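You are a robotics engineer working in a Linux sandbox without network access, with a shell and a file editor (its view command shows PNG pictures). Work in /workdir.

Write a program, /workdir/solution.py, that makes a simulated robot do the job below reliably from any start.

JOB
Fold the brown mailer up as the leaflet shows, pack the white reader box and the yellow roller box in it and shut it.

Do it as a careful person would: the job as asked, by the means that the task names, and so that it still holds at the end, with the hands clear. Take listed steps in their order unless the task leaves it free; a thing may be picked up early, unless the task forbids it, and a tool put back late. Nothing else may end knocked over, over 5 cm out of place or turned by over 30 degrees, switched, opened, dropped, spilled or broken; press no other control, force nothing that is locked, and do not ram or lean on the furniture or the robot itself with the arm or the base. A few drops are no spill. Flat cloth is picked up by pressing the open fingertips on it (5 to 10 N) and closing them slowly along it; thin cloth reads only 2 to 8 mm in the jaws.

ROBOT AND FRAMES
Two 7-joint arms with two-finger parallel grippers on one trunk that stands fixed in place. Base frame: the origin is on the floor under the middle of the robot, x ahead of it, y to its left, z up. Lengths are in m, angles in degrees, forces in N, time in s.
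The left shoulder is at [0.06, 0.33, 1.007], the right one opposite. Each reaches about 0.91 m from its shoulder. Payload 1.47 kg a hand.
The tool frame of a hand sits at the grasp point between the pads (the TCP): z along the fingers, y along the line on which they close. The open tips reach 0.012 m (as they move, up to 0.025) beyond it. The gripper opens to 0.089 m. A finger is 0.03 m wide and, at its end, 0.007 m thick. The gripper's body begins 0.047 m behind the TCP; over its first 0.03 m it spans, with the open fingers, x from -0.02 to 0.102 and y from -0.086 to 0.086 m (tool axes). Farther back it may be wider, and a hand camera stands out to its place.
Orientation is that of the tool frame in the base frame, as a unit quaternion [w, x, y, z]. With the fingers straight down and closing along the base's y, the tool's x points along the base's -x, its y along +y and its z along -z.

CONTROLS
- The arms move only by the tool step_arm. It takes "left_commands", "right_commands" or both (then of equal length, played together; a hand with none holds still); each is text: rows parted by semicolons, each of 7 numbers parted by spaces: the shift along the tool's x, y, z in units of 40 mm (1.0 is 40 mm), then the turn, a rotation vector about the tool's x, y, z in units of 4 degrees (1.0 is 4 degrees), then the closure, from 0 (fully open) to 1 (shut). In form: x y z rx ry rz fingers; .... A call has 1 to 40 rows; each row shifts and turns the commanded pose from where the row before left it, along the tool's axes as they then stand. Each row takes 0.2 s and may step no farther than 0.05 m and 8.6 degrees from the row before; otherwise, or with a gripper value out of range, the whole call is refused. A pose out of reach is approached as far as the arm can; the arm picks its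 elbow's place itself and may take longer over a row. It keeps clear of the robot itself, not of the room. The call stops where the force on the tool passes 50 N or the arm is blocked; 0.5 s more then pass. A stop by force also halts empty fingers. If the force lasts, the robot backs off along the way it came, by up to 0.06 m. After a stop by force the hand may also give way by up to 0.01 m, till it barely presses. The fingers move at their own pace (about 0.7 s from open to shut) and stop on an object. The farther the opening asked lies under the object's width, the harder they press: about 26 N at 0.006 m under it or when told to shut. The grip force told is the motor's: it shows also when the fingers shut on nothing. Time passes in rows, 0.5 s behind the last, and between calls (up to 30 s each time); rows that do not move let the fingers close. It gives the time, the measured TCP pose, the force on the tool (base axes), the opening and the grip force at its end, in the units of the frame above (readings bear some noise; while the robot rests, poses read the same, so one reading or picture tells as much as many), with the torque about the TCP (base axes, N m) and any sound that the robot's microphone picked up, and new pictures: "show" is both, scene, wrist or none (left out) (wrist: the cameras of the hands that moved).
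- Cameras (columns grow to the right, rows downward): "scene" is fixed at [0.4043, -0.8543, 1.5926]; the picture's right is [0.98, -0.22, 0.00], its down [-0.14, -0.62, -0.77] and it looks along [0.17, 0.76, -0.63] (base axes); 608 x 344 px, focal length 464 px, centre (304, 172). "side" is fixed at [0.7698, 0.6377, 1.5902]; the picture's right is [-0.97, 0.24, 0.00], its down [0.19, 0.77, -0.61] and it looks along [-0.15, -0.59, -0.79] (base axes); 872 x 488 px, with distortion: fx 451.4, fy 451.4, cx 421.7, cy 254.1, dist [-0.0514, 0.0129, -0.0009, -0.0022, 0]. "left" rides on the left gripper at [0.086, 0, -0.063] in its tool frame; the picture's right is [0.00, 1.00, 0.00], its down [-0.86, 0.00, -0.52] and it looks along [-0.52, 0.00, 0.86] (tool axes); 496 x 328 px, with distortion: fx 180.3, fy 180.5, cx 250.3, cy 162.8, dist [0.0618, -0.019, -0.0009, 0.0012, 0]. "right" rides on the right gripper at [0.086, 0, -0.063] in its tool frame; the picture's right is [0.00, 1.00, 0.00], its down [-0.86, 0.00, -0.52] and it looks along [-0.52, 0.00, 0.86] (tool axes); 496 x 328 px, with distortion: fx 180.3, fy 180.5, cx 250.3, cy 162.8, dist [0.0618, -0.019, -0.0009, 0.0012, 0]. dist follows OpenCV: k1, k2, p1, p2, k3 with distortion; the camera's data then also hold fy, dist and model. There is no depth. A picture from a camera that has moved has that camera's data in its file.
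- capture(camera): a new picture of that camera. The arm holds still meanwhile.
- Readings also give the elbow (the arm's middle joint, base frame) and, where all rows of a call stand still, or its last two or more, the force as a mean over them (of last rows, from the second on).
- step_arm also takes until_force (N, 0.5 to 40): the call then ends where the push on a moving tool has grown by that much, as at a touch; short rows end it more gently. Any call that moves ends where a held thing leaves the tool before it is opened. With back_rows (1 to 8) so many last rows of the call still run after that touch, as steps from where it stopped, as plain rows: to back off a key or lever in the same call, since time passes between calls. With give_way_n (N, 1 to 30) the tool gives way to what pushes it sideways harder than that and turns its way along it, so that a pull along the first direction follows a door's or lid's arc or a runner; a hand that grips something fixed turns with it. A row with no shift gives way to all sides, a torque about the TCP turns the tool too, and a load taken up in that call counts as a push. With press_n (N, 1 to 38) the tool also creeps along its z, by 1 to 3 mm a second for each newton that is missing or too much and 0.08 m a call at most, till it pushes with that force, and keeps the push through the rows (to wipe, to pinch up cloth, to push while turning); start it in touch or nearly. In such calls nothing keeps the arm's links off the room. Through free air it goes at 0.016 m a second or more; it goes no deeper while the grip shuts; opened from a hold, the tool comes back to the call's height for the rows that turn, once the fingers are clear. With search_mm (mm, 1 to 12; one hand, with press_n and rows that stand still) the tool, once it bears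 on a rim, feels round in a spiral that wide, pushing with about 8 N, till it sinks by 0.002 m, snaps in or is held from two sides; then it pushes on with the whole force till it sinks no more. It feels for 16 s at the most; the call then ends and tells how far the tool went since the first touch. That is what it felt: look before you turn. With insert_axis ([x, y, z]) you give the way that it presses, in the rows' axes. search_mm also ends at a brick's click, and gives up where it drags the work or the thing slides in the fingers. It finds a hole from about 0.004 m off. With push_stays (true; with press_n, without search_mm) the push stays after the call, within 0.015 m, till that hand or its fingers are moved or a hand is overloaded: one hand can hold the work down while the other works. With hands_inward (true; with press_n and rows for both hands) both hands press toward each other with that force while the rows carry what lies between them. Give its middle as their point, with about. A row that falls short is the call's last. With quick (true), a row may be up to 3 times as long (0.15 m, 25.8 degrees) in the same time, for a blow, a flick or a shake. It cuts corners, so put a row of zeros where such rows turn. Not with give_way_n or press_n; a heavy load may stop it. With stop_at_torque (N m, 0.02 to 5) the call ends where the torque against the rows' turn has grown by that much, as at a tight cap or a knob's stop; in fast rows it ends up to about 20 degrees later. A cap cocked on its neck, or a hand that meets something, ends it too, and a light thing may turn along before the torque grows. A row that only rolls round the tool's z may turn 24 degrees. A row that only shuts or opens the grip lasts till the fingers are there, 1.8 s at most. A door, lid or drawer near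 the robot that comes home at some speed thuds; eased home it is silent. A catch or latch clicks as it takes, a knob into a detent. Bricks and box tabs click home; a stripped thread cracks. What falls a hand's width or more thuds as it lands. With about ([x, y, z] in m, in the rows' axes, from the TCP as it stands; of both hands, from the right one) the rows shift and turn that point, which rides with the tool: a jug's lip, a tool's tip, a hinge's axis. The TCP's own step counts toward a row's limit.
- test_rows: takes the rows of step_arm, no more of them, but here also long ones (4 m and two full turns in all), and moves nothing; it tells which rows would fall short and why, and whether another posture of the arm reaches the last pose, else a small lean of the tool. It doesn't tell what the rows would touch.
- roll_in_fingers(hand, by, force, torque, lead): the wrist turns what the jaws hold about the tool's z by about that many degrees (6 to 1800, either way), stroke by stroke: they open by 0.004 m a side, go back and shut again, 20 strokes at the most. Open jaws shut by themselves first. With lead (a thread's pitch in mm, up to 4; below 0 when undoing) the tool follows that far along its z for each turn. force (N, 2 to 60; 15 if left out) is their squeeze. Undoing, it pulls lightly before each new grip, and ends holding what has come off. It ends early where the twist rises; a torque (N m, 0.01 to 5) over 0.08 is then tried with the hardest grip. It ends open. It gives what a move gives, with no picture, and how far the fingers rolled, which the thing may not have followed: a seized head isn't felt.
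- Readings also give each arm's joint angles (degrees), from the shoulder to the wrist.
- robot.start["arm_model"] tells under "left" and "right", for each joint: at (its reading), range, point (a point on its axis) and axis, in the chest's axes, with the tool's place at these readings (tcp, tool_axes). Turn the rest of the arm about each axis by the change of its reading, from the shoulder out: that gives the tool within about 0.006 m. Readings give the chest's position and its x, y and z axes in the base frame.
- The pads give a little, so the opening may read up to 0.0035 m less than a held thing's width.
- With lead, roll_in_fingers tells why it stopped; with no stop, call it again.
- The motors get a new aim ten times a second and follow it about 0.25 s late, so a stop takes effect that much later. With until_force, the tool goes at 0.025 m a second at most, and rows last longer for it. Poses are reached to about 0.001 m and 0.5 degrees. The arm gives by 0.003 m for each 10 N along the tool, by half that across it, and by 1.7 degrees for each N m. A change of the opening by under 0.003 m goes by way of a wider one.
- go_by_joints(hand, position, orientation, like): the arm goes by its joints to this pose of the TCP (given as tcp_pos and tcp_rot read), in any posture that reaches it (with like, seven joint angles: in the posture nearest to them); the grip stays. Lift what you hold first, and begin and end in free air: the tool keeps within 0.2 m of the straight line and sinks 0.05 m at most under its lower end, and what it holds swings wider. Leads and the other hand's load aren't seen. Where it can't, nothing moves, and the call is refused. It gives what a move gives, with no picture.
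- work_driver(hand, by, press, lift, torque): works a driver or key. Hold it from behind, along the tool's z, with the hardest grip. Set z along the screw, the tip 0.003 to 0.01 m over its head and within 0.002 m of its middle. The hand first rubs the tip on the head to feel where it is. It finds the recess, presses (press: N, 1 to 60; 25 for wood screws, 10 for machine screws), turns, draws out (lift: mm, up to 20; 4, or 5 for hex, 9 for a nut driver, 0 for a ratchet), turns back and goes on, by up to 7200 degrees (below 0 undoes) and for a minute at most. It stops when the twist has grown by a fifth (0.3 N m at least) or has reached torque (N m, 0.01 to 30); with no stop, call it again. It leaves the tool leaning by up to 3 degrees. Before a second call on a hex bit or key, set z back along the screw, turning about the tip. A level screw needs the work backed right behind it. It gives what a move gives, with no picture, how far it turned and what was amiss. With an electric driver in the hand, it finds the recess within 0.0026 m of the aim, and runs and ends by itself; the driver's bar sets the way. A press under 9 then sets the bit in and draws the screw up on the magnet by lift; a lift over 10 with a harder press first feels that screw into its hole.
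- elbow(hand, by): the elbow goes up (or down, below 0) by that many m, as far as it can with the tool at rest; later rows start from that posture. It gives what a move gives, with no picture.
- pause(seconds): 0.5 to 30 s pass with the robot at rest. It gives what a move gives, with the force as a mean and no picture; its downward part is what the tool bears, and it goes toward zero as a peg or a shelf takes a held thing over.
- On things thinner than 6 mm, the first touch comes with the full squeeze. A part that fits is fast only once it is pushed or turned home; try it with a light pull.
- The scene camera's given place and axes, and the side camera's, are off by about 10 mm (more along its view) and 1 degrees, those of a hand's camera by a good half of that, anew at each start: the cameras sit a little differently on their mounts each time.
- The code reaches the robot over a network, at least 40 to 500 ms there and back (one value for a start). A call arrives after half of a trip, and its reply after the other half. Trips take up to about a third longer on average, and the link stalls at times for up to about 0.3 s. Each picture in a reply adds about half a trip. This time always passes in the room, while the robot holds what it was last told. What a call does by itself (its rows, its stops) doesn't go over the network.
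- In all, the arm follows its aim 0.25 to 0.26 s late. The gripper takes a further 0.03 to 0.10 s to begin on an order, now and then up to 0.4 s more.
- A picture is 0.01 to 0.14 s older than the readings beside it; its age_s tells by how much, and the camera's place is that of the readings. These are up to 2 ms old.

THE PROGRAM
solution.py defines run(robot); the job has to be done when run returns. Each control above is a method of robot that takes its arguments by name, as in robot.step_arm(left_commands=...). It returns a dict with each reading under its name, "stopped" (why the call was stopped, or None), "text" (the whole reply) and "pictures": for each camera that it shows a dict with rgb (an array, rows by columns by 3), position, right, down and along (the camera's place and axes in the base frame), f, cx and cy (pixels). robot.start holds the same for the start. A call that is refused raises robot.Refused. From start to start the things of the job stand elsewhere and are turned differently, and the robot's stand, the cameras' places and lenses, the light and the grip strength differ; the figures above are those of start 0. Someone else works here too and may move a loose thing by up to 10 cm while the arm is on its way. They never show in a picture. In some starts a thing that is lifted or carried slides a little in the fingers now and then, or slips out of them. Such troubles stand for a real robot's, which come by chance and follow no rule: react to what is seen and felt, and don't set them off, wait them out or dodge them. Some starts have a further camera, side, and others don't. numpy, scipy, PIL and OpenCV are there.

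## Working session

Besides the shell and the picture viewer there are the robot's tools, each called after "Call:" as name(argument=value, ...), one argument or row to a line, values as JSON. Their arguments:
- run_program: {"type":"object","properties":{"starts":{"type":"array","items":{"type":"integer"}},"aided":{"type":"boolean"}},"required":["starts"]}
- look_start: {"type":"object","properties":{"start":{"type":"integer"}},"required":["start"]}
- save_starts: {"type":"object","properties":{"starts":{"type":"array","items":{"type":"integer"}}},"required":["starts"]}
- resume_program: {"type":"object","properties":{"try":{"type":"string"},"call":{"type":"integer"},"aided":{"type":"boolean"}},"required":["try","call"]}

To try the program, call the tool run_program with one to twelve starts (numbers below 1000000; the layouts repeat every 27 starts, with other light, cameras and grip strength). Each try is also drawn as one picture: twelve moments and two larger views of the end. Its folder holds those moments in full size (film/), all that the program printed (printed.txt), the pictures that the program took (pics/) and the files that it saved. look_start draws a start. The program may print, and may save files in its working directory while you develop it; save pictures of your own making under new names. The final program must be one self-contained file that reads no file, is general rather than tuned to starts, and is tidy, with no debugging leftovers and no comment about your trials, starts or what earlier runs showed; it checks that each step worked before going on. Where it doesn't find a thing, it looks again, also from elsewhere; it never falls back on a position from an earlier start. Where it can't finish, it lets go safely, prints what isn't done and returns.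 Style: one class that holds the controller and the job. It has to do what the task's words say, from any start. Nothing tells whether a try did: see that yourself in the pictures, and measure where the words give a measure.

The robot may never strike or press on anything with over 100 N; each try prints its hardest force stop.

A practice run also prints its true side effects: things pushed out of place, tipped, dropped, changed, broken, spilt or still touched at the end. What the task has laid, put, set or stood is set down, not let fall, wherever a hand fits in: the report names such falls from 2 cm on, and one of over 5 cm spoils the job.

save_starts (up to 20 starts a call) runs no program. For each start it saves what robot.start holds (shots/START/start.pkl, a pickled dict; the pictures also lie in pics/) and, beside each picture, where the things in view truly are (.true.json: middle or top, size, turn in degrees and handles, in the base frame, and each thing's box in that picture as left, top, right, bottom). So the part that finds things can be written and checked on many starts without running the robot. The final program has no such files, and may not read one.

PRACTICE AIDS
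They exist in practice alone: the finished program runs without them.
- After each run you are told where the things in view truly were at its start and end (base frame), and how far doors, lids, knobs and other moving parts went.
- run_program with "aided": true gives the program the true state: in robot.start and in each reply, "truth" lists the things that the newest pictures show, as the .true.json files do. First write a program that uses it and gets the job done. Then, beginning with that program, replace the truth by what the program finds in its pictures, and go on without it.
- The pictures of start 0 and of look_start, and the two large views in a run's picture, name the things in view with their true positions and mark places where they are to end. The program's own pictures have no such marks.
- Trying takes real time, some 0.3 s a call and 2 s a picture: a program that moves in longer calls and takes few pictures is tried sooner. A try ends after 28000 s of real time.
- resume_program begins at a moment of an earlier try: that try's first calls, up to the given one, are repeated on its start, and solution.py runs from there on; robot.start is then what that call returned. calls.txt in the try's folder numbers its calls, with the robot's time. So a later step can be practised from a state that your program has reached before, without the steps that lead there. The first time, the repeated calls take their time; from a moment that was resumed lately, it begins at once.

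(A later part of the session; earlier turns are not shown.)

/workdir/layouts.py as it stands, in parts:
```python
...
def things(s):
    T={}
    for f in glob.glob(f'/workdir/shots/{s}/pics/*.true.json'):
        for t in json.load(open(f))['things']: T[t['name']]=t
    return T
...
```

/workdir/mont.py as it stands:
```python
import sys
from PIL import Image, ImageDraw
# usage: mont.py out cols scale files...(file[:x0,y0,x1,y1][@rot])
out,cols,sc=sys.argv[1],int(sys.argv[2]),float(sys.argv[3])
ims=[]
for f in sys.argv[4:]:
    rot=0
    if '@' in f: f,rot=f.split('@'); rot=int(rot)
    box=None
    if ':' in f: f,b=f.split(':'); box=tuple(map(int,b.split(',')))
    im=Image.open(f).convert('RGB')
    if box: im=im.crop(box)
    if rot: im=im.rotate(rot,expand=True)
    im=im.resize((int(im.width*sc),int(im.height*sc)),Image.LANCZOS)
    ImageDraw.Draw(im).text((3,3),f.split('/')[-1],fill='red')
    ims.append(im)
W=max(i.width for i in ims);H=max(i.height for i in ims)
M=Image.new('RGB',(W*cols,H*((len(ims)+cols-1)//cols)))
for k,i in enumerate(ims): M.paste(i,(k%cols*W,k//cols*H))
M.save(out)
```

Call:
run_program(
  starts=[1,2,5,13],
  aided=true,
)

```text
start 1: the program ran to its end; ended at 20 s after 6 calls; force stops 0; side effects: none; picture: runs/042_start1/film.png
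truly, at the start (base frame, m): brown mailer middle [0.382, -0.059, 0.741], turned -111.0 degrees; white reader box middle [0.61, -0.215, 0.752], turned 88.0 degrees; brown mailer inside top [0.385, -0.061, 0.743], turned -111.0 degrees; yellow roller box middle [0.493, 0.211, 0.749], turned 64.0 degrees; spare printer module middle [0.341, 0.176, 0.756], turned -90.0 degrees; brown mailer left inner wall middle [0.453, 0.123, 0.741], turned to -0.0 degrees (shut 90.0, open 0.0); brown mailer left wall top middle [0.441, 0.092, 0.741], turned to -0.0 degrees (shut 90.0, open 0.0); brown mailer left outer wall middle [0.429, 0.061, 0.741], turned to -0.0 degrees (shut 90.0, open 0.0); red keypad box middle [0.33, 0.313, 0.749], turned -130.0 degrees; brown mailer left front ear middle [0.346, 0.084, 0.741], turned to -0.0 degrees (shut 90.0, open 0.0); brown mailer left back ear middle [0.505, 0.021, 0.741], turned to 0.0 degrees (shut 90.0, open 0.0); green display box middle [0.365, -0.389, 0.749], turned -90.0 degrees; brown mailer left lid wing middle [0.583, -0.02, 0.741], turned to 0.0 degrees (shut 90.0, open 0.0); brown mailer front wall middle [0.301, -0.027, 0.741], turned to 0.0 degrees (shut 90.0, open 0.0); brown mailer back wall middle [0.463, -0.091, 0.741], turned to -0.0 degrees (shut 90.0, open 0.0); brown mailer lid middle [0.542, -0.122, 0.741], turned to -0.0 degrees (shut 90.0, open 0.0)
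truly, at the end (base frame, m): brown mailer middle [0.382, -0.059, 0.741], turned -111.0 degrees; white reader box middle [0.61, -0.215, 0.752], turned 88.0 degrees; brown mailer inside top [0.385, -0.061, 0.743], turned -111.0 degrees; yellow roller box middle [0.493, 0.211, 0.749], turned 64.0 degrees; brown mailer lid middle [0.542, -0.122, 0.741], turned to -0.0 degrees (shut 90.0, open 0.0); brown mailer back wall middle [0.463, -0.091, 0.741], turned to -0.0 degrees (shut 90.0, open 0.0); brown mailer left inner wall middle [0.453, 0.123, 0.741], turned to -0.0 degrees (shut 90.0, open 0.0); brown mailer left wall top middle [0.441, 0.092, 0.741], turned to -0.0 degrees (shut 90.0, open 0.0); brown mailer left back ear middle [0.505, 0.021, 0.741], turned to 0.0 degrees (shut 90.0, open 0.0); brown mailer left outer wall middle [0.429, 0.061, 0.741], turned to -0.0 degrees (shut 90.0, open 0.0); brown mailer right lid wing middle [0.503, -0.224, 0.741], turned to 0.0 degrees (shut 90.0, open 0.0); brown mailer left lid wing middle [0.583, -0.02, 0.741], turned to 0.0 degrees (shut 90.0, open 0.0); brown mailer tuck flap middle [0.618, -0.152, 0.741], turned to -0.0 degrees (shut 90.0, open 0.0); brown mailer right back ear middle [0.418, -0.202, 0.741], turned to 0.0 degrees (shut 90.0, open 0.0); spare printer module middle [0.341, 0.176, 0.756], turned -90.0 degrees; brown mailer left front ear middle [0.346, 0.084, 0.741], turned to -0.0 degrees (shut 90.0, open 0.0)
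truly, parts that move: brown mailer left inner wall turns from 90 (shut) to 0 (open) degrees: -0 at the start, -0 to -0 on the way, -0 at the end; brown mailer left wall top turns from 90 (shut) to 0 (open) degrees: -0 at the start, -0 to -0 on the way, -0 at the end; brown mailer left outer wall turns from 90 (shut) to 0 (open) degrees: -0 at the start, -0 to -0 on the way, -0 at the end; brown mailer left front ear turns from 90 (shut) to 0 (open) degrees: -0 at the start, -0 to -0 on the way, -0 at the end; brown mailer left back ear turns from 90 (shut) to 0 (open) degrees: 0 at the start, 0 to 0 on the way, 0 at the end; brown mailer left lid wing turns from 90 (shut) to 0 (open) degrees: 0 at the start, 0 to 0 on the way, 0 at the end; brown mailer front wall turns from 90 (shut) to 0 (open) degrees: 0 at the start, 0 to 0 on the way, 0 at the end; brown mailer back wall turns from 90 (shut) to 0 (open) degrees: -0 at the start, -0 to -0 on the way, -0 at the end
.758]}, {'name': 'brown mailer lid', 'centre': [0.542, -0.122, 0.741], 'moves': 'turns', 'axis': [-0.37, -0.93, 0.0], 'pivot': [0.491, -0.102, 0.741], 'now': -0.0, 'shut_open': [90.0, 0.0]}, {'name': 'brown mailer back wall', 'centre': [0.463, -0.091, 0.741], 'moves': 'turns', 'axis': [-0.37, -0.93, 0.0], 'pivot': [0.434, -0.08, 0.741], 'now': -0.0, 'shut_open': [90.0, 0.0]}, {'name': 'brown mailer left inner wall', 'centre': [0.453, 0.123, 0.741], 'handles': [[0.462, 0.144, 0.741]], 'moves': 'turns', 'axis': [0.93, -0.37, 0.0], 'pivot': [0.442, 0.095, 0.741], 'now': -0.0, 'shut_open': [90.0, 0.0]}, {'name': 'brown mailer left wall top', 'centre': [0.441, 0.092, 0.741], 'moves': 'turns', 'axis': [0.93, -0.37, 0.0], 'pivot': [0.44, 0.089, 0.741], 'now': -0.0, 'shut_open': [90.0, 0.0]}, {'name': 'brown mailer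 left back ear', 'centre': [0.505, 0.021, 0.741], 'handles': [[0.509, 0.041, 0.742]], 'moves': 'turns', 'axis': [0.93, -0.37, 0.0], 'pivot': [0.498, -0.003, 0.741], 'now': 0.0, 'shut_open': [90.0, 0.0]}, {'name': 'brown mailer left outer wall', 'centre': [0.429, 0.061, 0.741], 'moves': 'turns', 'axis': [0.93, -0.37, 0.0], 'pivot': [0.418, 0.032, 0.741], 'now': -0.0, 'shut_open': [90.0, 0.0]}, {'name': 'brown mailer right lid wing', 'centre': [0.503, -0.224, 0.741], 'handles': [[0.506, -0.249, 0.741]], 'moves': 'turns', 'axis': [-0.93, 0.37, 0.0], 'pivot': [0.509, -0.203, 0.741], 'now': 0.0, 'shut_open': [90.0, 0.0]}, {'name': 'brown mailer left lid wing', 'centre': [0.583, -0.02, 0.741], 'handles': [[0.601, -0.005, 0.741]], 'moves': 'turns', 'axis': [0.93, -0.37, 0.0], 'pivot': [0.573, -0.041, 0.741], 'now': 0.0, 'shut_open': [90.0, 0.0]}, {'name': 'brown mailer tuck flap', 'centre': [0.618, -0.152, 0.741], 'handles': [[0.636, -0.159, 0.741]], 'moves': 'turns', 'axis': [-0.37, -0.93, 0.0], 'pivot': [0.593, -0.142, 0.741], 'now': -0.0, 'shut_open': [90.0, 0.0]}, {'name': 'brown mailer right back ear', 'centre': [0.418, -0.202, 0.741], 'handles': [[0.407, -0.219, 0.741]], 'moves': 'turns', 'axis': [-0.93, 0.37, 0.0], 'pivot': [0.429, -0.18, 0.741], 'now': 0.0, 'shut_open': [90.0, 0.0]}, {'name': 'spare printer module', 'centre': [0.341, 0.176, 0.756], 'size': [0.071, 0.06, 0.032], 'yaw': -90.0, 'tilt': 0, 'foot_top_z': [0.74, 0.772]}, {'name': 'brown mailer left front ear', 'centre': [0.346, 0.084, 0.741], 'handles': [[0.357, 0.1, 0.741]], 'moves': 'turns', 'axis': [0.93, -0.37, 0.0], 'pivot': [0.335, 0.061, 0.741], 'now': -0.0, 'shut_open': [90.0, 0.0]}]

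start 2: the program ran to its end; ended at 23 s after 6 calls; force stops 0; side effects: none; picture: runs/042_start2/film.png
truly, at the start (base frame, m): brown mailer middle [0.509, -0.014, 0.741], turned -93.0 degrees; white reader box middle [0.779, -0.224, 0.749], turned 12.0 degrees; brown mailer inside top [0.513, -0.014, 0.743], turned -93.0 degrees; yellow roller box middle [0.747, 0.332, 0.749], turned -137.0 degrees; cover sheet middle [0.61, 0.62, 0.776], turned 0.0 degrees; sheet rest middle [0.61, 0.62, 0.757], turned 0.0 degrees; short divider middle [0.45, 0.92, 0.756], turned -90.0 degrees; green display box middle [0.485, -0.333, 0.749], turned -99.0 degrees; red keypad box middle [0.47, 0.306, 0.749], turned -119.0 degrees; short divider middle [0.48, 0.92, 0.756], turned -90.0 degrees
truly, at the end (base frame, m): brown mailer middle [0.509, -0.014, 0.741], turned -93.0 degrees; white reader box middle [0.779, -0.224, 0.749], turned 12.0 degrees; brown mailer inside top [0.513, -0.014, 0.743], turned -93.0 degrees; yellow roller box middle [0.747, 0.332, 0.749], turned -137.0 degrees; brown mailer left outer wall middle [0.515, 0.115, 0.741], turned to -0.0 degrees (shut 90.0, open 0.0); brown mailer right outer wall middle [0.503, -0.142, 0.741], turned to -0.0 degrees (shut 90.0, open 0.0); brown mailer left wall top middle [0.517, 0.149, 0.741], turned to 0.0 degrees (shut 90.0, open 0.0); brown mailer right wall top middle [0.501, -0.176, 0.741], turned to 0.0 degrees (shut 90.0, open 0.0); brown mailer left inner wall middle [0.519, 0.182, 0.741], turned to 0.0 degrees (shut 90.0, open 0.0); brown mailer left front ear middle [0.429, 0.11, 0.741], turned to -0.0 degrees (shut 90.0, open 0.0); brown mailer right back ear middle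 [0.589, -0.137, 0.741], turned to 0.0 degrees (shut 90.0, open 0.0); brown mailer right front ear middle [0.418, -0.129, 0.741], turned to -0.0 degrees (shut 90.0, open 0.0); brown mailer left back ear middle [0.601, 0.102, 0.741], turned to 0.0 degrees (shut 90.0, open 0.0); brown mailer right inner wall middle [0.5, -0.21, 0.741], turned to 0.0 degrees (shut 90.0, open 0.0); brown mailer back wall middle [0.596, -0.018, 0.741], turned to -0.0 degrees (shut 90.0, open 0.0); brown mailer front wall middle [0.423, -0.009, 0.741], turned to 0.0 degrees (shut 90.0, open 0.0)
truly, parts that move: brown mailer right wall top turns from 90 (shut) to 0 (open) degrees: 0 at the start, 0 to 0 on the way, 0 at the end; brown mailer right outer wall turns from 90 (shut) to 0 (open) degrees: -0 at the start, -0 to -0 on the way, -0 at the end; brown mailer right inner wall turns from 90 (shut) to 0 (open) degrees: 0 at the start, 0 to 0 on the way, 0 at the end; brown mailer right front ear turns from 90 (shut) to 0 (open) degrees: -0 at the start, -0 to -0 on the way, -0 at the end; brown mailer right back ear turns from 90 (shut) to 0 (open) degrees: 0 at the start, 0 to 0 on the way, 0 at the end; brown mailer front wall turns from 90 (shut) to 0 (open) degrees: 0 at the start, 0 to 0 on the way, 0 at the end; brown mailer back wall turns from 90 (shut) to 0 (open) degrees: -0 at the start, -0 to -0 on the way, -0 at the end; brown mailer right lid wing turns from 90 (shut) to 0 (open) degrees: 0 at the start, 0 to 0 on the way, 0 at the end
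8]}, {'name': 'brown mailer left outer wall', 'centre': [0.515, 0.115, 0.741], 'moves': 'turns', 'axis': [1.0, -0.05, 0.0], 'pivot': [0.514, 0.085, 0.741], 'now': -0.0, 'shut_open': [90.0, 0.0]}, {'name': 'brown mailer right outer wall', 'centre': [0.503, -0.142, 0.741], 'moves': 'turns', 'axis': [-1.0, 0.05, 0.0], 'pivot': [0.505, -0.112, 0.741], 'now': -0.0, 'shut_open': [90.0, 0.0]}, {'name': 'brown mailer left wall top', 'centre': [0.517, 0.149, 0.741], 'moves': 'turns', 'axis': [1.0, -0.05, 0.0], 'pivot': [0.517, 0.146, 0.741], 'now': 0.0, 'shut_open': [90.0, 0.0]}, {'name': 'brown mailer right wall top', 'centre': [0.501, -0.176, 0.741], 'moves': 'turns', 'axis': [-1.0, 0.05, 0.0], 'pivot': [0.502, -0.173, 0.741], 'now': 0.0, 'shut_open': [90.0, 0.0]}, {'name': 'brown mailer left inner wall', 'centre': [0.519, 0.182, 0.741], 'handles': [[0.52, 0.205, 0.741]], 'moves': 'turns', 'axis': [1.0, -0.05, 0.0], 'pivot': [0.517, 0.152, 0.741], 'now': 0.0, 'shut_open': [90.0, 0.0]}, {'name': 'brown mailer left front ear', 'centre': [0.429, 0.11, 0.741], 'handles': [[0.434, 0.13, 0.741]], 'moves': 'turns', 'axis': [1.0, -0.05, 0.0], 'pivot': [0.426, 0.085, 0.741], 'now': -0.0, 'shut_open': [90.0, 0.0]}, {'name': 'brown mailer right back ear', 'centre': [0.589, -0.137, 0.741], 'handles': [[0.584, -0.157, 0.741]], 'moves': 'turns', 'axis': [-1.0, 0.05, 0.0], 'pivot': [0.592, -0.113, 0.741], 'now': 0.0, 'shut_open': [90.0, 0.0]}, {'name': 'brown mailer left back ear', 'centre': [0.601, 0.102, 0.741], 'handles': [[0.598, 0.122, 0.741]], 'moves': 'turns', 'axis': [1.0, -0.05, 0.0], 'pivot': [0.601, 0.077, 0.741], 'now': 0.0, 'shut_open': [90.0, 0.0]}, {'name': 'brown mailer right front ear', 'centre': [0.418, -0.129, 0.741], 'handles': [[0.421, -0.149, 0.741]], 'moves': 'turns', 'axis':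 [-1.0, 0.05, 0.0], 'pivot': [0.417, -0.104, 0.741], 'now': -0.0, 'shut_open': [90.0, 0.0]}, {'name': 'brown mailer right inner wall', 'centre': [0.5, -0.21, 0.741], 'handles': [[0.499, -0.232, 0.741]], 'moves': 'turns', 'axis': [-1.0, 0.05, 0.0], 'pivot': [0.501, -0.18, 0.741], 'now': 0.0, 'shut_open': [90.0, 0.0]}, {'name': 'brown mailer back wall', 'centre': [0.596, -0.018, 0.741], 'moves': 'turns', 'axis': [-0.05, -1.0, 0.0], 'pivot': [0.566, -0.016, 0.741], 'now': -0.0, 'shut_open': [90.0, 0.0]}, {'name': 'brown mailer front wall', 'centre': [0.423, -0.009, 0.741], 'moves': 'turns', 'axis': [0.05, 1.0, 0.0], 'pivot': [0.453, -0.011, 0.741], 'now': 0.0, 'shut_open': [90.0, 0.0]}]

start 5: the program ran to its end; ended at 18 s after 6 calls; force stops 0; side effects: none; picture: runs/042_start5/film.png
truly, at the start (base frame, m): brown mailer middle [0.505, 0.07, 0.742], turned 132.0 degrees; white reader box middle [0.675, -0.211, 0.749], turned -83.0 degrees; brown mailer inside top [0.502, 0.068, 0.743], turned 132.0 degrees; yellow roller box middle [0.659, 0.252, 0.749], turned 127.0 degrees; red keypad box middle [0.399, 0.324, 0.749], turned -106.0 degrees; brown mailer right inner wall middle [0.374, 0.217, 0.742], turned to -0.0 degrees (shut 90.0, open 0.0); brown mailer right wall top middle [0.396, 0.192, 0.742], turned to -0.0 degrees (shut 90.0, open 0.0); brown mailer right outer wall middle [0.419, 0.167, 0.742], turned to -0.0 degrees (shut 90.0, open 0.0); brown mailer right front ear middle [0.489, 0.217, 0.742], turned to -0.0 degrees (shut 90.0, open 0.0); brown mailer right back ear middle [0.361, 0.103, 0.742], turned to -0.0 degrees (shut 90.0, open 0.0); spare printer module middle [0.552, 0.366, 0.756], turned -102.0 degrees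; brown mailer front wall middle [0.569, 0.128, 0.742], turned to -0.0 degrees (shut 90.0, open 0.0); brown mailer right lid wing middle [0.303, 0.037, 0.742], turned to -0.0 degrees (shut 90.0, open 0.0); brown mailer back wall middle [0.439, 0.012, 0.742], turned to -0.0 degrees (shut 90.0, open 0.0); blue battery middle [0.485, -0.307, 0.749], turned -76.0 degrees
truly, at the end (base frame, m): brown mailer middle [0.505, 0.07, 0.742], turned 132.0 degrees; white reader box middle [0.675, -0.211, 0.749], turned -83.0 degrees; brown mailer inside top [0.502, 0.068, 0.743], turned 132.0 degrees; yellow roller box middle [0.659, 0.252, 0.749], turned 127.0 degrees; brown mailer left back ear middle [0.52, -0.076, 0.742], turned to -0.0 degrees (shut 90.0, open 0.0); brown mailer left lid wing middle [0.448, -0.127, 0.742], turned to -0.0 degrees (shut 90.0, open 0.0); brown mailer front wall middle [0.569, 0.128, 0.742], turned to -0.0 degrees (shut 90.0, open 0.0); green display box middle [0.48, -0.214, 0.749], turned -115.0 degrees; brown mailer right outer wall middle [0.419, 0.167, 0.742], turned to -0.0 degrees (shut 90.0, open 0.0); brown mailer right front ear middle [0.489, 0.217, 0.742], turned to -0.0 degrees (shut 90.0, open 0.0); brown mailer left outer wall middle [0.59, -0.026, 0.742], turned to -0.0 degrees (shut 90.0, open 0.0); brown mailer left wall top middle [0.613, -0.052, 0.742], turned to -0.0 degrees (shut 90.0, open 0.0); brown mailer back wall middle [0.439, 0.012, 0.742], turned to -0.0 degrees (shut 90.0, open 0.0); brown mailer left inner wall middle [0.635, -0.076, 0.742], turned to -0.0 degrees (shut 90.0, open 0.0); brown mailer right wall top middle [0.396, 0.192, 0.742], turned to -0.0 degrees (shut 90.0, open 0.0); brown mailer lid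 middle [0.376, -0.044, 0.742], turned to 0.0 degrees (shut 90.0, open 0.0)
truly, parts that move: brown mailer right inner wall turns from 90 (shut) to 0 (open) degrees: -0 at the start, -0 to -0 on the way, -0 at the end; brown mailer right wall top turns from 90 (shut) to 0 (open) degrees: -0 at the start, -0 to -0 on the way, -0 at the end; brown mailer right outer wall turns from 90 (shut) to 0 (open) degrees: -0 at the start, -0 to -0 on the way, -0 at the end; brown mailer right front ear turns from 90 (shut) to 0 (open) degrees: -0 at the start, -0 to -0 on the way, -0 at the end; brown mailer right back ear turns from 90 (shut) to 0 (open) degrees: -0 at the start, -0 to -0 on the way, -0 at the end; brown mailer front wall turns from 90 (shut) to 0 (open) degrees: -0 at the start, -0 to -0 on the way, -0 at the end; brown mailer right lid wing turns from 90 (shut) to 0 (open) degrees: -0 at the start, -0 to -0 on the way, -0 at the end; brown mailer back wall turns from 90 (shut) to 0 (open) degrees: -0 at the start, -0 to -0 on the way, -0 at the end
re': [0.659, 0.252, 0.749], 'size': [0.078, 0.03, 0.018], 'yaw': 127.0, 'tilt': 0, 'foot_top_z': [0.74, 0.758]}, {'name': 'brown mailer left back ear', 'centre': [0.52, -0.076, 0.742], 'handles': [[0.536, -0.088, 0.742]], 'moves': 'turns', 'axis': [-0.75, -0.66, 0.0], 'pivot': [0.502, -0.059, 0.742], 'now': -0.0, 'shut_open': [90.0, 0.0]}, {'name': 'brown mailer left lid wing', 'centre': [0.448, -0.127, 0.742], 'handles': [[0.454, -0.15, 0.742]], 'moves': 'turns', 'axis': [-0.75, -0.66, 0.0], 'pivot': [0.435, -0.108, 0.742], 'now': -0.0, 'shut_open': [90.0, 0.0]}, {'name': 'brown mailer front wall', 'centre': [0.569, 0.128, 0.742], 'moves': 'turns', 'axis': [0.66, -0.75, 0.0], 'pivot': [0.547, 0.108, 0.742], 'now':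 -0.0, 'shut_open': [90.0, 0.0]}, {'name': 'green display box', 'centre': [0.48, -0.214, 0.749], 'size': [0.082, 0.056, 0.018], 'yaw': -115.0, 'tilt': 0, 'foot_top_z': [0.74, 0.758]}, {'name': 'brown mailer right outer wall', 'centre': [0.419, 0.167, 0.742], 'moves': 'turns', 'axis': [0.75, 0.66, 0.0], 'pivot': [0.439, 0.144, 0.742], 'now': -0.0, 'shut_open': [90.0, 0.0]}, {'name': 'brown mailer right front ear', 'centre': [0.489, 0.217, 0.742], 'handles': [[0.473, 0.229, 0.742]], 'moves': 'turns', 'axis': [0.75, 0.66, 0.0], 'pivot': [0.507, 0.199, 0.742], 'now': -0.0, 'shut_open': [90.0, 0.0]}, {'name': 'brown mailer left outer wall', 'centre': [0.59, -0.026, 0.742], 'moves': 'turns', 'axis': [-0.75, -0.66, 0.0], 'pivot': [0.57, -0.003, 0.742], 'now': -0.0, 'shut_open': [90.0, 0.0]}, {'name': 'brown mailer left wall top', 'centre': [0.613, -0.052, 0.742], 'moves': 'turns', 'axis': [-0.75, -0.66, 0.0], 'pivot': [0.61, -0.049, 0.742], 'now': -0.0, 'shut_open': [90.0, 0.0]}, {'name': 'brown mailer back wall', 'centre': [0.439, 0.012, 0.742], 'moves': 'turns', 'axis': [-0.66, 0.75, 0.0], 'pivot': [0.462, 0.033, 0.742], 'now': -0.0, 'shut_open': [90.0, 0.0]}, {'name': 'brown mailer left inner wall', 'centre': [0.635, -0.076, 0.742], 'handles': [[0.65, -0.093, 0.742]], 'moves': 'turns', 'axis': [-0.75, -0.66, 0.0], 'pivot': [0.615, -0.054, 0.742], 'now': -0.0, 'shut_open': [90.0, 0.0]}, {'name': 'brown mailer right wall top', 'centre': [0.396, 0.192, 0.742], 'moves': 'turns', 'axis': [0.75, 0.66, 0.0], 'pivot': [0.399, 0.189, 0.742], 'now': -0.0, 'shut_open': [90.0, 0.0]}, {'name': 'brown mailer lid', 'centre': [0.376, -0.044, 0.742], 'moves': 'turns', 'axis': [-0.66, 0.75, 0.0], 'pivot': [0.417, -0.008, 0.742], 'now': 0.0, 'shut_open': [90.0, 0.0]}]

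start 13: the program ran to its end; ended at 25 s after 6 calls; force stops 0; side effects: none; picture: runs/042_start13/film.png
truly, at the start (base frame, m): brown mailer middle [0.469, 0.032, 0.742], turned -121.0 degrees; white reader box middle [0.608, -0.239, 0.749], turned 18.0 degrees; brown mailer inside top [0.473, 0.03, 0.743], turned -121.0 degrees; yellow roller box middle [0.616, 0.311, 0.749], turned 131.0 degrees; cover sheet middle [0.51, 0.57, 0.776], turned 0.0 degrees; sheet rest middle [0.51, 0.57, 0.757], turned 0.0 degrees; short divider middle [0.35, 0.87, 0.756], turned -90.0 degrees; short divider middle [0.38, 0.87, 0.756], turned -90.0 degrees; short divider middle [0.41, 0.87, 0.756], turned -90.0 degrees; divider rack middle [0.395, 0.87, 0.746], turned -90.0 degrees; green display box middle [0.394, -0.383, 0.749], turned -77.0 degrees; blue battery middle [0.538, -0.371, 0.749], turned -103.0 degrees; spare printer module middle [0.503, 0.299, 0.756], turned -77.0 degrees
truly, at the end (base frame, m): brown mailer middle [0.469, 0.032, 0.742], turned -121.0 degrees; white reader box middle [0.608, -0.239, 0.749], turned 18.0 degrees; brown mailer inside top [0.473, 0.03, 0.743], turned -121.0 degrees; yellow roller box middle [0.616, 0.311, 0.749], turned 131.0 degrees; brown mailer right back ear middle [0.481, -0.115, 0.742], turned to -0.0 degrees (shut 90.0, open 0.0); brown mailer left outer wall middle [0.536, 0.142, 0.742], turned to 0.0 degrees (shut 90.0, open 0.0); brown mailer right lid wing middle [0.561, -0.151, 0.742], turned to -0.0 degrees (shut 90.0, open 0.0); brown mailer left wall top middle [0.553, 0.171, 0.742], turned to -0.0 degrees (shut 90.0, open 0.0); brown mailer left front ear middle [0.457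, 0.178, 0.742], turned to -0.0 degrees (shut 90.0, open 0.0); brown mailer left back ear middle [0.604, 0.09, 0.742], turned to -0.0 degrees (shut 90.0, open 0.0); brown mailer back wall middle [0.544, -0.013, 0.742], turned to 0.0 degrees (shut 90.0, open 0.0); brown mailer left inner wall middle [0.57, 0.2, 0.742], turned to -0.0 degrees (shut 90.0, open 0.0); brown mailer right outer wall middle [0.403, -0.079, 0.742], turned to 0.0 degrees (shut 90.0, open 0.0); brown mailer lid middle [0.617, -0.057, 0.742], turned to -0.0 degrees (shut 90.0, open 0.0); brown mailer front wall middle [0.395, 0.076, 0.742], turned to -0.0 degrees (shut 90.0, open 0.0); brown mailer right wall top middle [0.385, -0.108, 0.742], turned to -0.0 degrees (shut 90.0, open 0.0)
truly, parts that move: brown mailer right back ear turns from 90 (shut) to 0 (open) degrees: -0 at the start, -0 to -0 on the way, -0 at the end; brown mailer right lid wing turns from 90 (shut) to 0 (open) degrees: -0 at the start, -0 to -0 on the way, -0 at the end; brown mailer right wall top turns from 90 (shut) to 0 (open) degrees: -0 at the start, -0 to -0 on the way, -0 at the end; brown mailer right inner wall turns from 90 (shut) to 0 (open) degrees: -0 at the start, -0 to -0 on the way, -0 at the end; brown mailer right outer wall turns from 90 (shut) to 0 (open) degrees: 0 at the start, 0 to 0 on the way, 0 at the end; brown mailer back wall turns from 90 (shut) to 0 (open) degrees: 0 at the start, 0 to 0 on the way, 0 at the end; brown mailer left front ear turns from 90 (shut) to 0 (open) degrees: -0 at the start, -0 to -0 on the way, -0 at the end; brown mailer left outer wall turns from 90 (shut) to 0 (open) degrees: 0 at the start, 0 to 0 on the way, 0 at the end
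, 'tilt': 0, 'foot_top_z': [0.74, 0.758]}, {'name': 'brown mailer right back ear', 'centre': [0.481, -0.115, 0.742], 'handles': [[0.468, -0.13, 0.742]], 'moves': 'turns', 'axis': [-0.86, 0.51, 0.0], 'pivot': [0.496, -0.095, 0.742], 'now': -0.0, 'shut_open': [90.0, 0.0]}, {'name': 'brown mailer left outer wall', 'centre': [0.536, 0.142, 0.742], 'moves': 'turns', 'axis': [0.86, -0.51, 0.0], 'pivot': [0.52, 0.116, 0.742], 'now': 0.0, 'shut_open': [90.0, 0.0]}, {'name': 'brown mailer right lid wing', 'centre': [0.561, -0.151, 0.742], 'handles': [[0.56, -0.176, 0.742]], 'moves': 'turns', 'axis': [-0.86, 0.51, 0.0], 'pivot': [0.571, -0.131, 0.742], 'now': -0.0, 'shut_open': [90.0, 0.0]}, {'name': 'brown mailer left wall top', 'centre': [0.553, 0.171, 0.742], 'moves': 'turns', 'axis': [0.86, -0.51, 0.0], 'pivot': [0.551, 0.168, 0.742], 'now': -0.0, 'shut_open': [90.0, 0.0]}, {'name': 'brown mailer left front ear', 'centre': [0.457, 0.178, 0.742], 'handles': [[0.471, 0.193, 0.742]], 'moves': 'turns', 'axis': [0.86, -0.51, 0.0], 'pivot': [0.443, 0.158, 0.742], 'now': -0.0, 'shut_open': [90.0, 0.0]}, {'name': 'brown mailer left back ear', 'centre': [0.604, 0.09, 0.742], 'handles': [[0.611, 0.109, 0.742]], 'moves': 'turns', 'axis': [0.86, -0.51, 0.0], 'pivot': [0.593, 0.068, 0.742], 'now': -0.0, 'shut_open': [90.0, 0.0]}, {'name': 'brown mailer back wall', 'centre': [0.544, -0.013, 0.742], 'moves': 'turns', 'axis': [-0.51, -0.86, 0.0], 'pivot': [0.518, 0.003, 0.742], 'now': 0.0, 'shut_open': [90.0, 0.0]}, {'name': 'brown mailer left inner wall', 'centre': [0.57, 0.2, 0.742], 'handles': [[0.581, 0.219, 0.742]], 'moves': 'turns', 'axis': [0.86, -0.51, 0.0], 'pivot': [0.555, 0.174, 0.742], 'now': -0.0, 'shut_open': [90.0, 0.0]}, {'name': 'brown mailer right outer wall', 'centre': [0.403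, -0.079, 0.742], 'moves': 'turns', 'axis': [-0.86, 0.51, 0.0], 'pivot': [0.419, -0.053, 0.742], 'now': 0.0, 'shut_open': [90.0, 0.0]}, {'name': 'brown mailer lid', 'centre': [0.617, -0.057, 0.742], 'moves': 'turns', 'axis': [-0.51, -0.86, 0.0], 'pivot': [0.57, -0.029, 0.742], 'now': -0.0, 'shut_open': [90.0, 0.0]}, {'name': 'brown mailer front wall', 'centre': [0.395, 0.076, 0.742], 'moves': 'turns', 'axis': [0.51, 0.86, 0.0], 'pivot': [0.421, 0.061, 0.742], 'now': -0.0, 'shut_open': [90.0, 0.0]}, {'name': 'brown mailer right wall top', 'centre': [0.385, -0.108, 0.742], 'moves': 'turns', 'axis': [-0.86, 0.51, 0.0], 'pivot': [0.387, -0.105, 0.742], 'now': -0.0, 'shut_open': [90.0, 0.0]}]
```

```bash
cd /workdir; ls runs | tail -4; ls runs/042_start1/pics; cut -c1-2500 runs/042_start1/printed.txt | tail -1
```

```text
042_start1
042_start13
042_start2
042_start5
000_left.json
000_left.png
000_right.json
000_right.png
000_scene.json
000_scene.png
000_side.json
000_side.png
004_left.json
004_left.png
004_right.json
004_right.png
005_left.json
005_left.png
005_right.json
005_right.png
007_left.json
007_left.png
007_right.json
007_right.png
008_left.json
008_left.png
008_right.json
008_right.png
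008_scene.json
008_scene.png
[{'name': 'brown mailer', 'centre': [0.382, -0.059, 0.741], 'size': [0.196, 0.113, 0.003], 'yaw': -111.0, 'tilt': 0, 'foot_top_z': [0.74, 0.743]}, {'name': 'white reader box', 'centre': [0.61, -0.215, 0.752], 'size': [0.056, 0.04, 0.018], 'yaw': 88.0, 'tilt': 0, 'foot_top_z': [0.743, 0.761]}, {'name': 'brown mailer inside', 'top': [0.385, -0.061, 0.743], 'size': [0.152, 0.086], 'yaw': -111.0}, {'name': 'yellow roller box', 'centre': [0.493, 0.211, 0.749], 'size': [0.078, 0.03, 0.018], 'yaw': 64.0, 'tilt': 0, 'foot_top_z': [0.74, 0.758]}, {'name': 'brown mailer lid', 'centre': [0.542, -0.122, 0.741], 'moves': 'turns', 'axis': [-0.37, -0.93, 0.0], 'pivot': [0.491, -0.102, 0.741], 'now': -0.0, 'shut_open': [90.0, 0.0]}, {'name': 'brown mailer back wall', 'centre': [0.463, -0.091, 0.741], 'moves': 'turns', 'axis': [-0.37, -0.93, 0.0], 'pivot': [0.434, -0.08, 0.741], 'now': -0.0, 'shut_open': [90.0, 0.0]}, {'name': 'brown mailer left inner wall', 'centre': [0.453, 0.123, 0.741], 'handles': [[0.462, 0.144, 0.741]], 'moves': 'turns', 'axis': [0.93, -0.37, 0.0], 'pivot': [0.442, 0.095, 0.741], 'now': -0.0, 'shut_open': [90.0, 0.0]}, {'name': 'brown mailer left wall top', 'centre': [0.441, 0.092, 0.741], 'moves': 'turns', 'axis': [0.93, -0.37, 0.0], 'pivot': [0.44, 0.089, 0.741], 'now': -0.0, 'shut_open': [90.0, 0.0]}, {'name': 'brown mailer left back ear', 'centre': [0.505, 0.021, 0.741], 'handles': [[0.509, 0.041, 0.742]], 'moves': 'turns', 'axis': [0.93, -0.37, 0.0], 'pivot': [0.498, -0.003, 0.741], 'now': 0.0, 'shut_open': [90.0, 0.0]}, {'name': 'brown mailer left outer wall', 'centre': [0.429, 0.061, 0.741], 'moves': 'turns', 'axis': [0.93, -0.37, 0.0], 'pivot': [0.418, 0.032, 0.741], 'now': -0.0, 'shut_open': [90.0, 0.0]}, {'name': 'brown mailer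 right lid wing', 'centre': [0.503, -0.224, 0.741], 'handles': [[0.506, -0.249, 0.741]], 'moves': 'turns', 'axis': [-0.93, 0.37, 0.0], 'pivot': [0.509, -0.203, 0.741], 'now': 0.0, 'shut_open': [90.0, 0.0]}, {'name': 'brown mailer left lid wing', 'centre': [0.583, -0.02, 0.741], 'handles': [[0.601, -0.005, 0.741]], 'moves': 'turns', 'axis': [0.93, -0.37, 0.0], 'pivot': [0.573, -0.041, 0.741], 'now': 0.0, 'shut_open': [90.0, 0.0]}, {'name': 'brown mailer tuck flap', 'centre': [0.618, -0.152, 0.741], 'handles': [[0.636, -0.159, 0.741]], 'moves': 'turns', 'axis': [-0.37, -0.93, 0.0], 'pivot': [0.593, -0.142, 0.741], 'now': -0.0, 'shut_open': [90.0, 0.0]}, {'name': 'brown mailer right back ear', 'centre': [0.418, -0.202, 0.
```

```bash
cd /workdir; python - <<'E'
from layouts import *
for s in range(27):
    T=things(s); m=T['brown mailer']; c=np.array(m['centre'])
    d=lambda n:('%.0f'%(1000*np.linalg.norm((np.array(T['brown mailer '+n]['pivot'])-c)[:2])) if 'brown mailer '+n in T else '-')
    print(s,m['size'],m['centre'][2],m['foot_top_z'],[d(n) for n in('left outer wall','left wall top','left inner wall','back wall','lid','tuck flap')],end=' | ' if s%2==0 else '\n')
E
python mont.py v/a.png 4 1 runs/042_start{1,5}/pics/00[4578]_{left,right}.png
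```

```text
0 [0.196, 0.113, 0.003] 0.742 [0.74, 0.743] ['98', '159', '167', '56', '117', '-'] | 1 [0.196, 0.113, 0.003] 0.741 [0.74, 0.743] ['98', '159', '165', '56', '117', '-']
2 [0.196, 0.113, 0.003] 0.741 [0.74, 0.743] ['-', '-', '-', '-', '-', '-'] | 3 [0.196, 0.113, 0.003] 0.741 [0.74, 0.743] ['98', '159', '166', '-', '-', '-']
4 [0.196, 0.113, 0.003] 0.741 [0.74, 0.743] ['-', '-', '-', '-', '-', '-'] | 5 [0.196, 0.113, 0.003] 0.742 [0.74, 0.743] ['-', '-', '-', '57', '-', '-']
6 [0.196, 0.113, 0.003] 0.741 [0.74, 0.743] ['98', '159', '166', '57', '117', '-'] | 7 [0.196, 0.113, 0.003] 0.741 [0.74, 0.743] ['-', '-', '-', '-', '-', '-']
8 [0.196, 0.113, 0.003] 0.741 [0.74, 0.743] ['99', '159', '166', '56', '117', '-'] | 9 [0.196, 0.113, 0.003] 0.741 [0.74, 0.743] ['-', '-', '-', '-', '-', '-']
10 [0.196, 0.113, 0.003] 0.741 [0.74, 0.743] ['-', '-', '-', '57', '-', '-'] | 11 [0.196, 0.113, 0.003] 0.741 [0.74, 0.743] ['-', '-', '-', '-', '-', '-']
12 [0.196, 0.113, 0.003] 0.741 [0.74, 0.743] ['-', '-', '-', '57', '118', '228'] | 13 [0.196, 0.113, 0.003] 0.742 [0.74, 0.743] ['-', '-', '-', '-', '-', '-']
14 [0.196, 0.113, 0.003] 0.741 [0.74, 0.743] ['-', '-', '-', '-', '-', '-'] | 15 [0.196, 0.113, 0.003] 0.741 [0.74, 0.743] ['-', '-', '-', '56', '117', '-']
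16 [0.196, 0.113, 0.003] 0.741 [0.74, 0.743] ['98', '159', '166', '-', '-', '-'] | 17 [0.196, 0.113, 0.003] 0.741 [0.74, 0.743] ['-', '-', '-', '-', '-', '-']
18 [0.196, 0.113, 0.003] 0.741 [0.74, 0.743] ['-', '-', '-', '-', '-', '-'] | 19 [0.196, 0.113, 0.003] 0.741 [0.74, 0.743] ['98', '160', '166', '57', '-', '-']
20 [0.196, 0.113, 0.003] 0.742 [0.74, 0.743] ['98', '159', '166', '56', '117', '226'] | 21 [0.196, 0.113, 0.003] 0.741 [0.74, 0.743] ['99', '160', '167', '-', '-', '-']
22 [0.196, 0.113, 0.003] 0.741 [0.74, 0.743] ['-', '-', '-', '57', '-', '-'] | 23 [0.196, 0.113, 0.003] 0.741 [0.74, 0.743] ['-', '160', '-', '57', '-', '-']
24 [0.196, 0.113, 0.003] 0.741 [0.74, 0.743] ['-', '-', '-', '-', '-', '-'] | 25 [0.196, 0.113, 0.003] 0.741 [0.74, 0.743] ['98', '159', '166', '57', '-', '-']
26 [0.196, 0.113, 0.003] 0.741 [0.74, 0.743] ['-', '-', '-', '-', '-', '-'] | 
```

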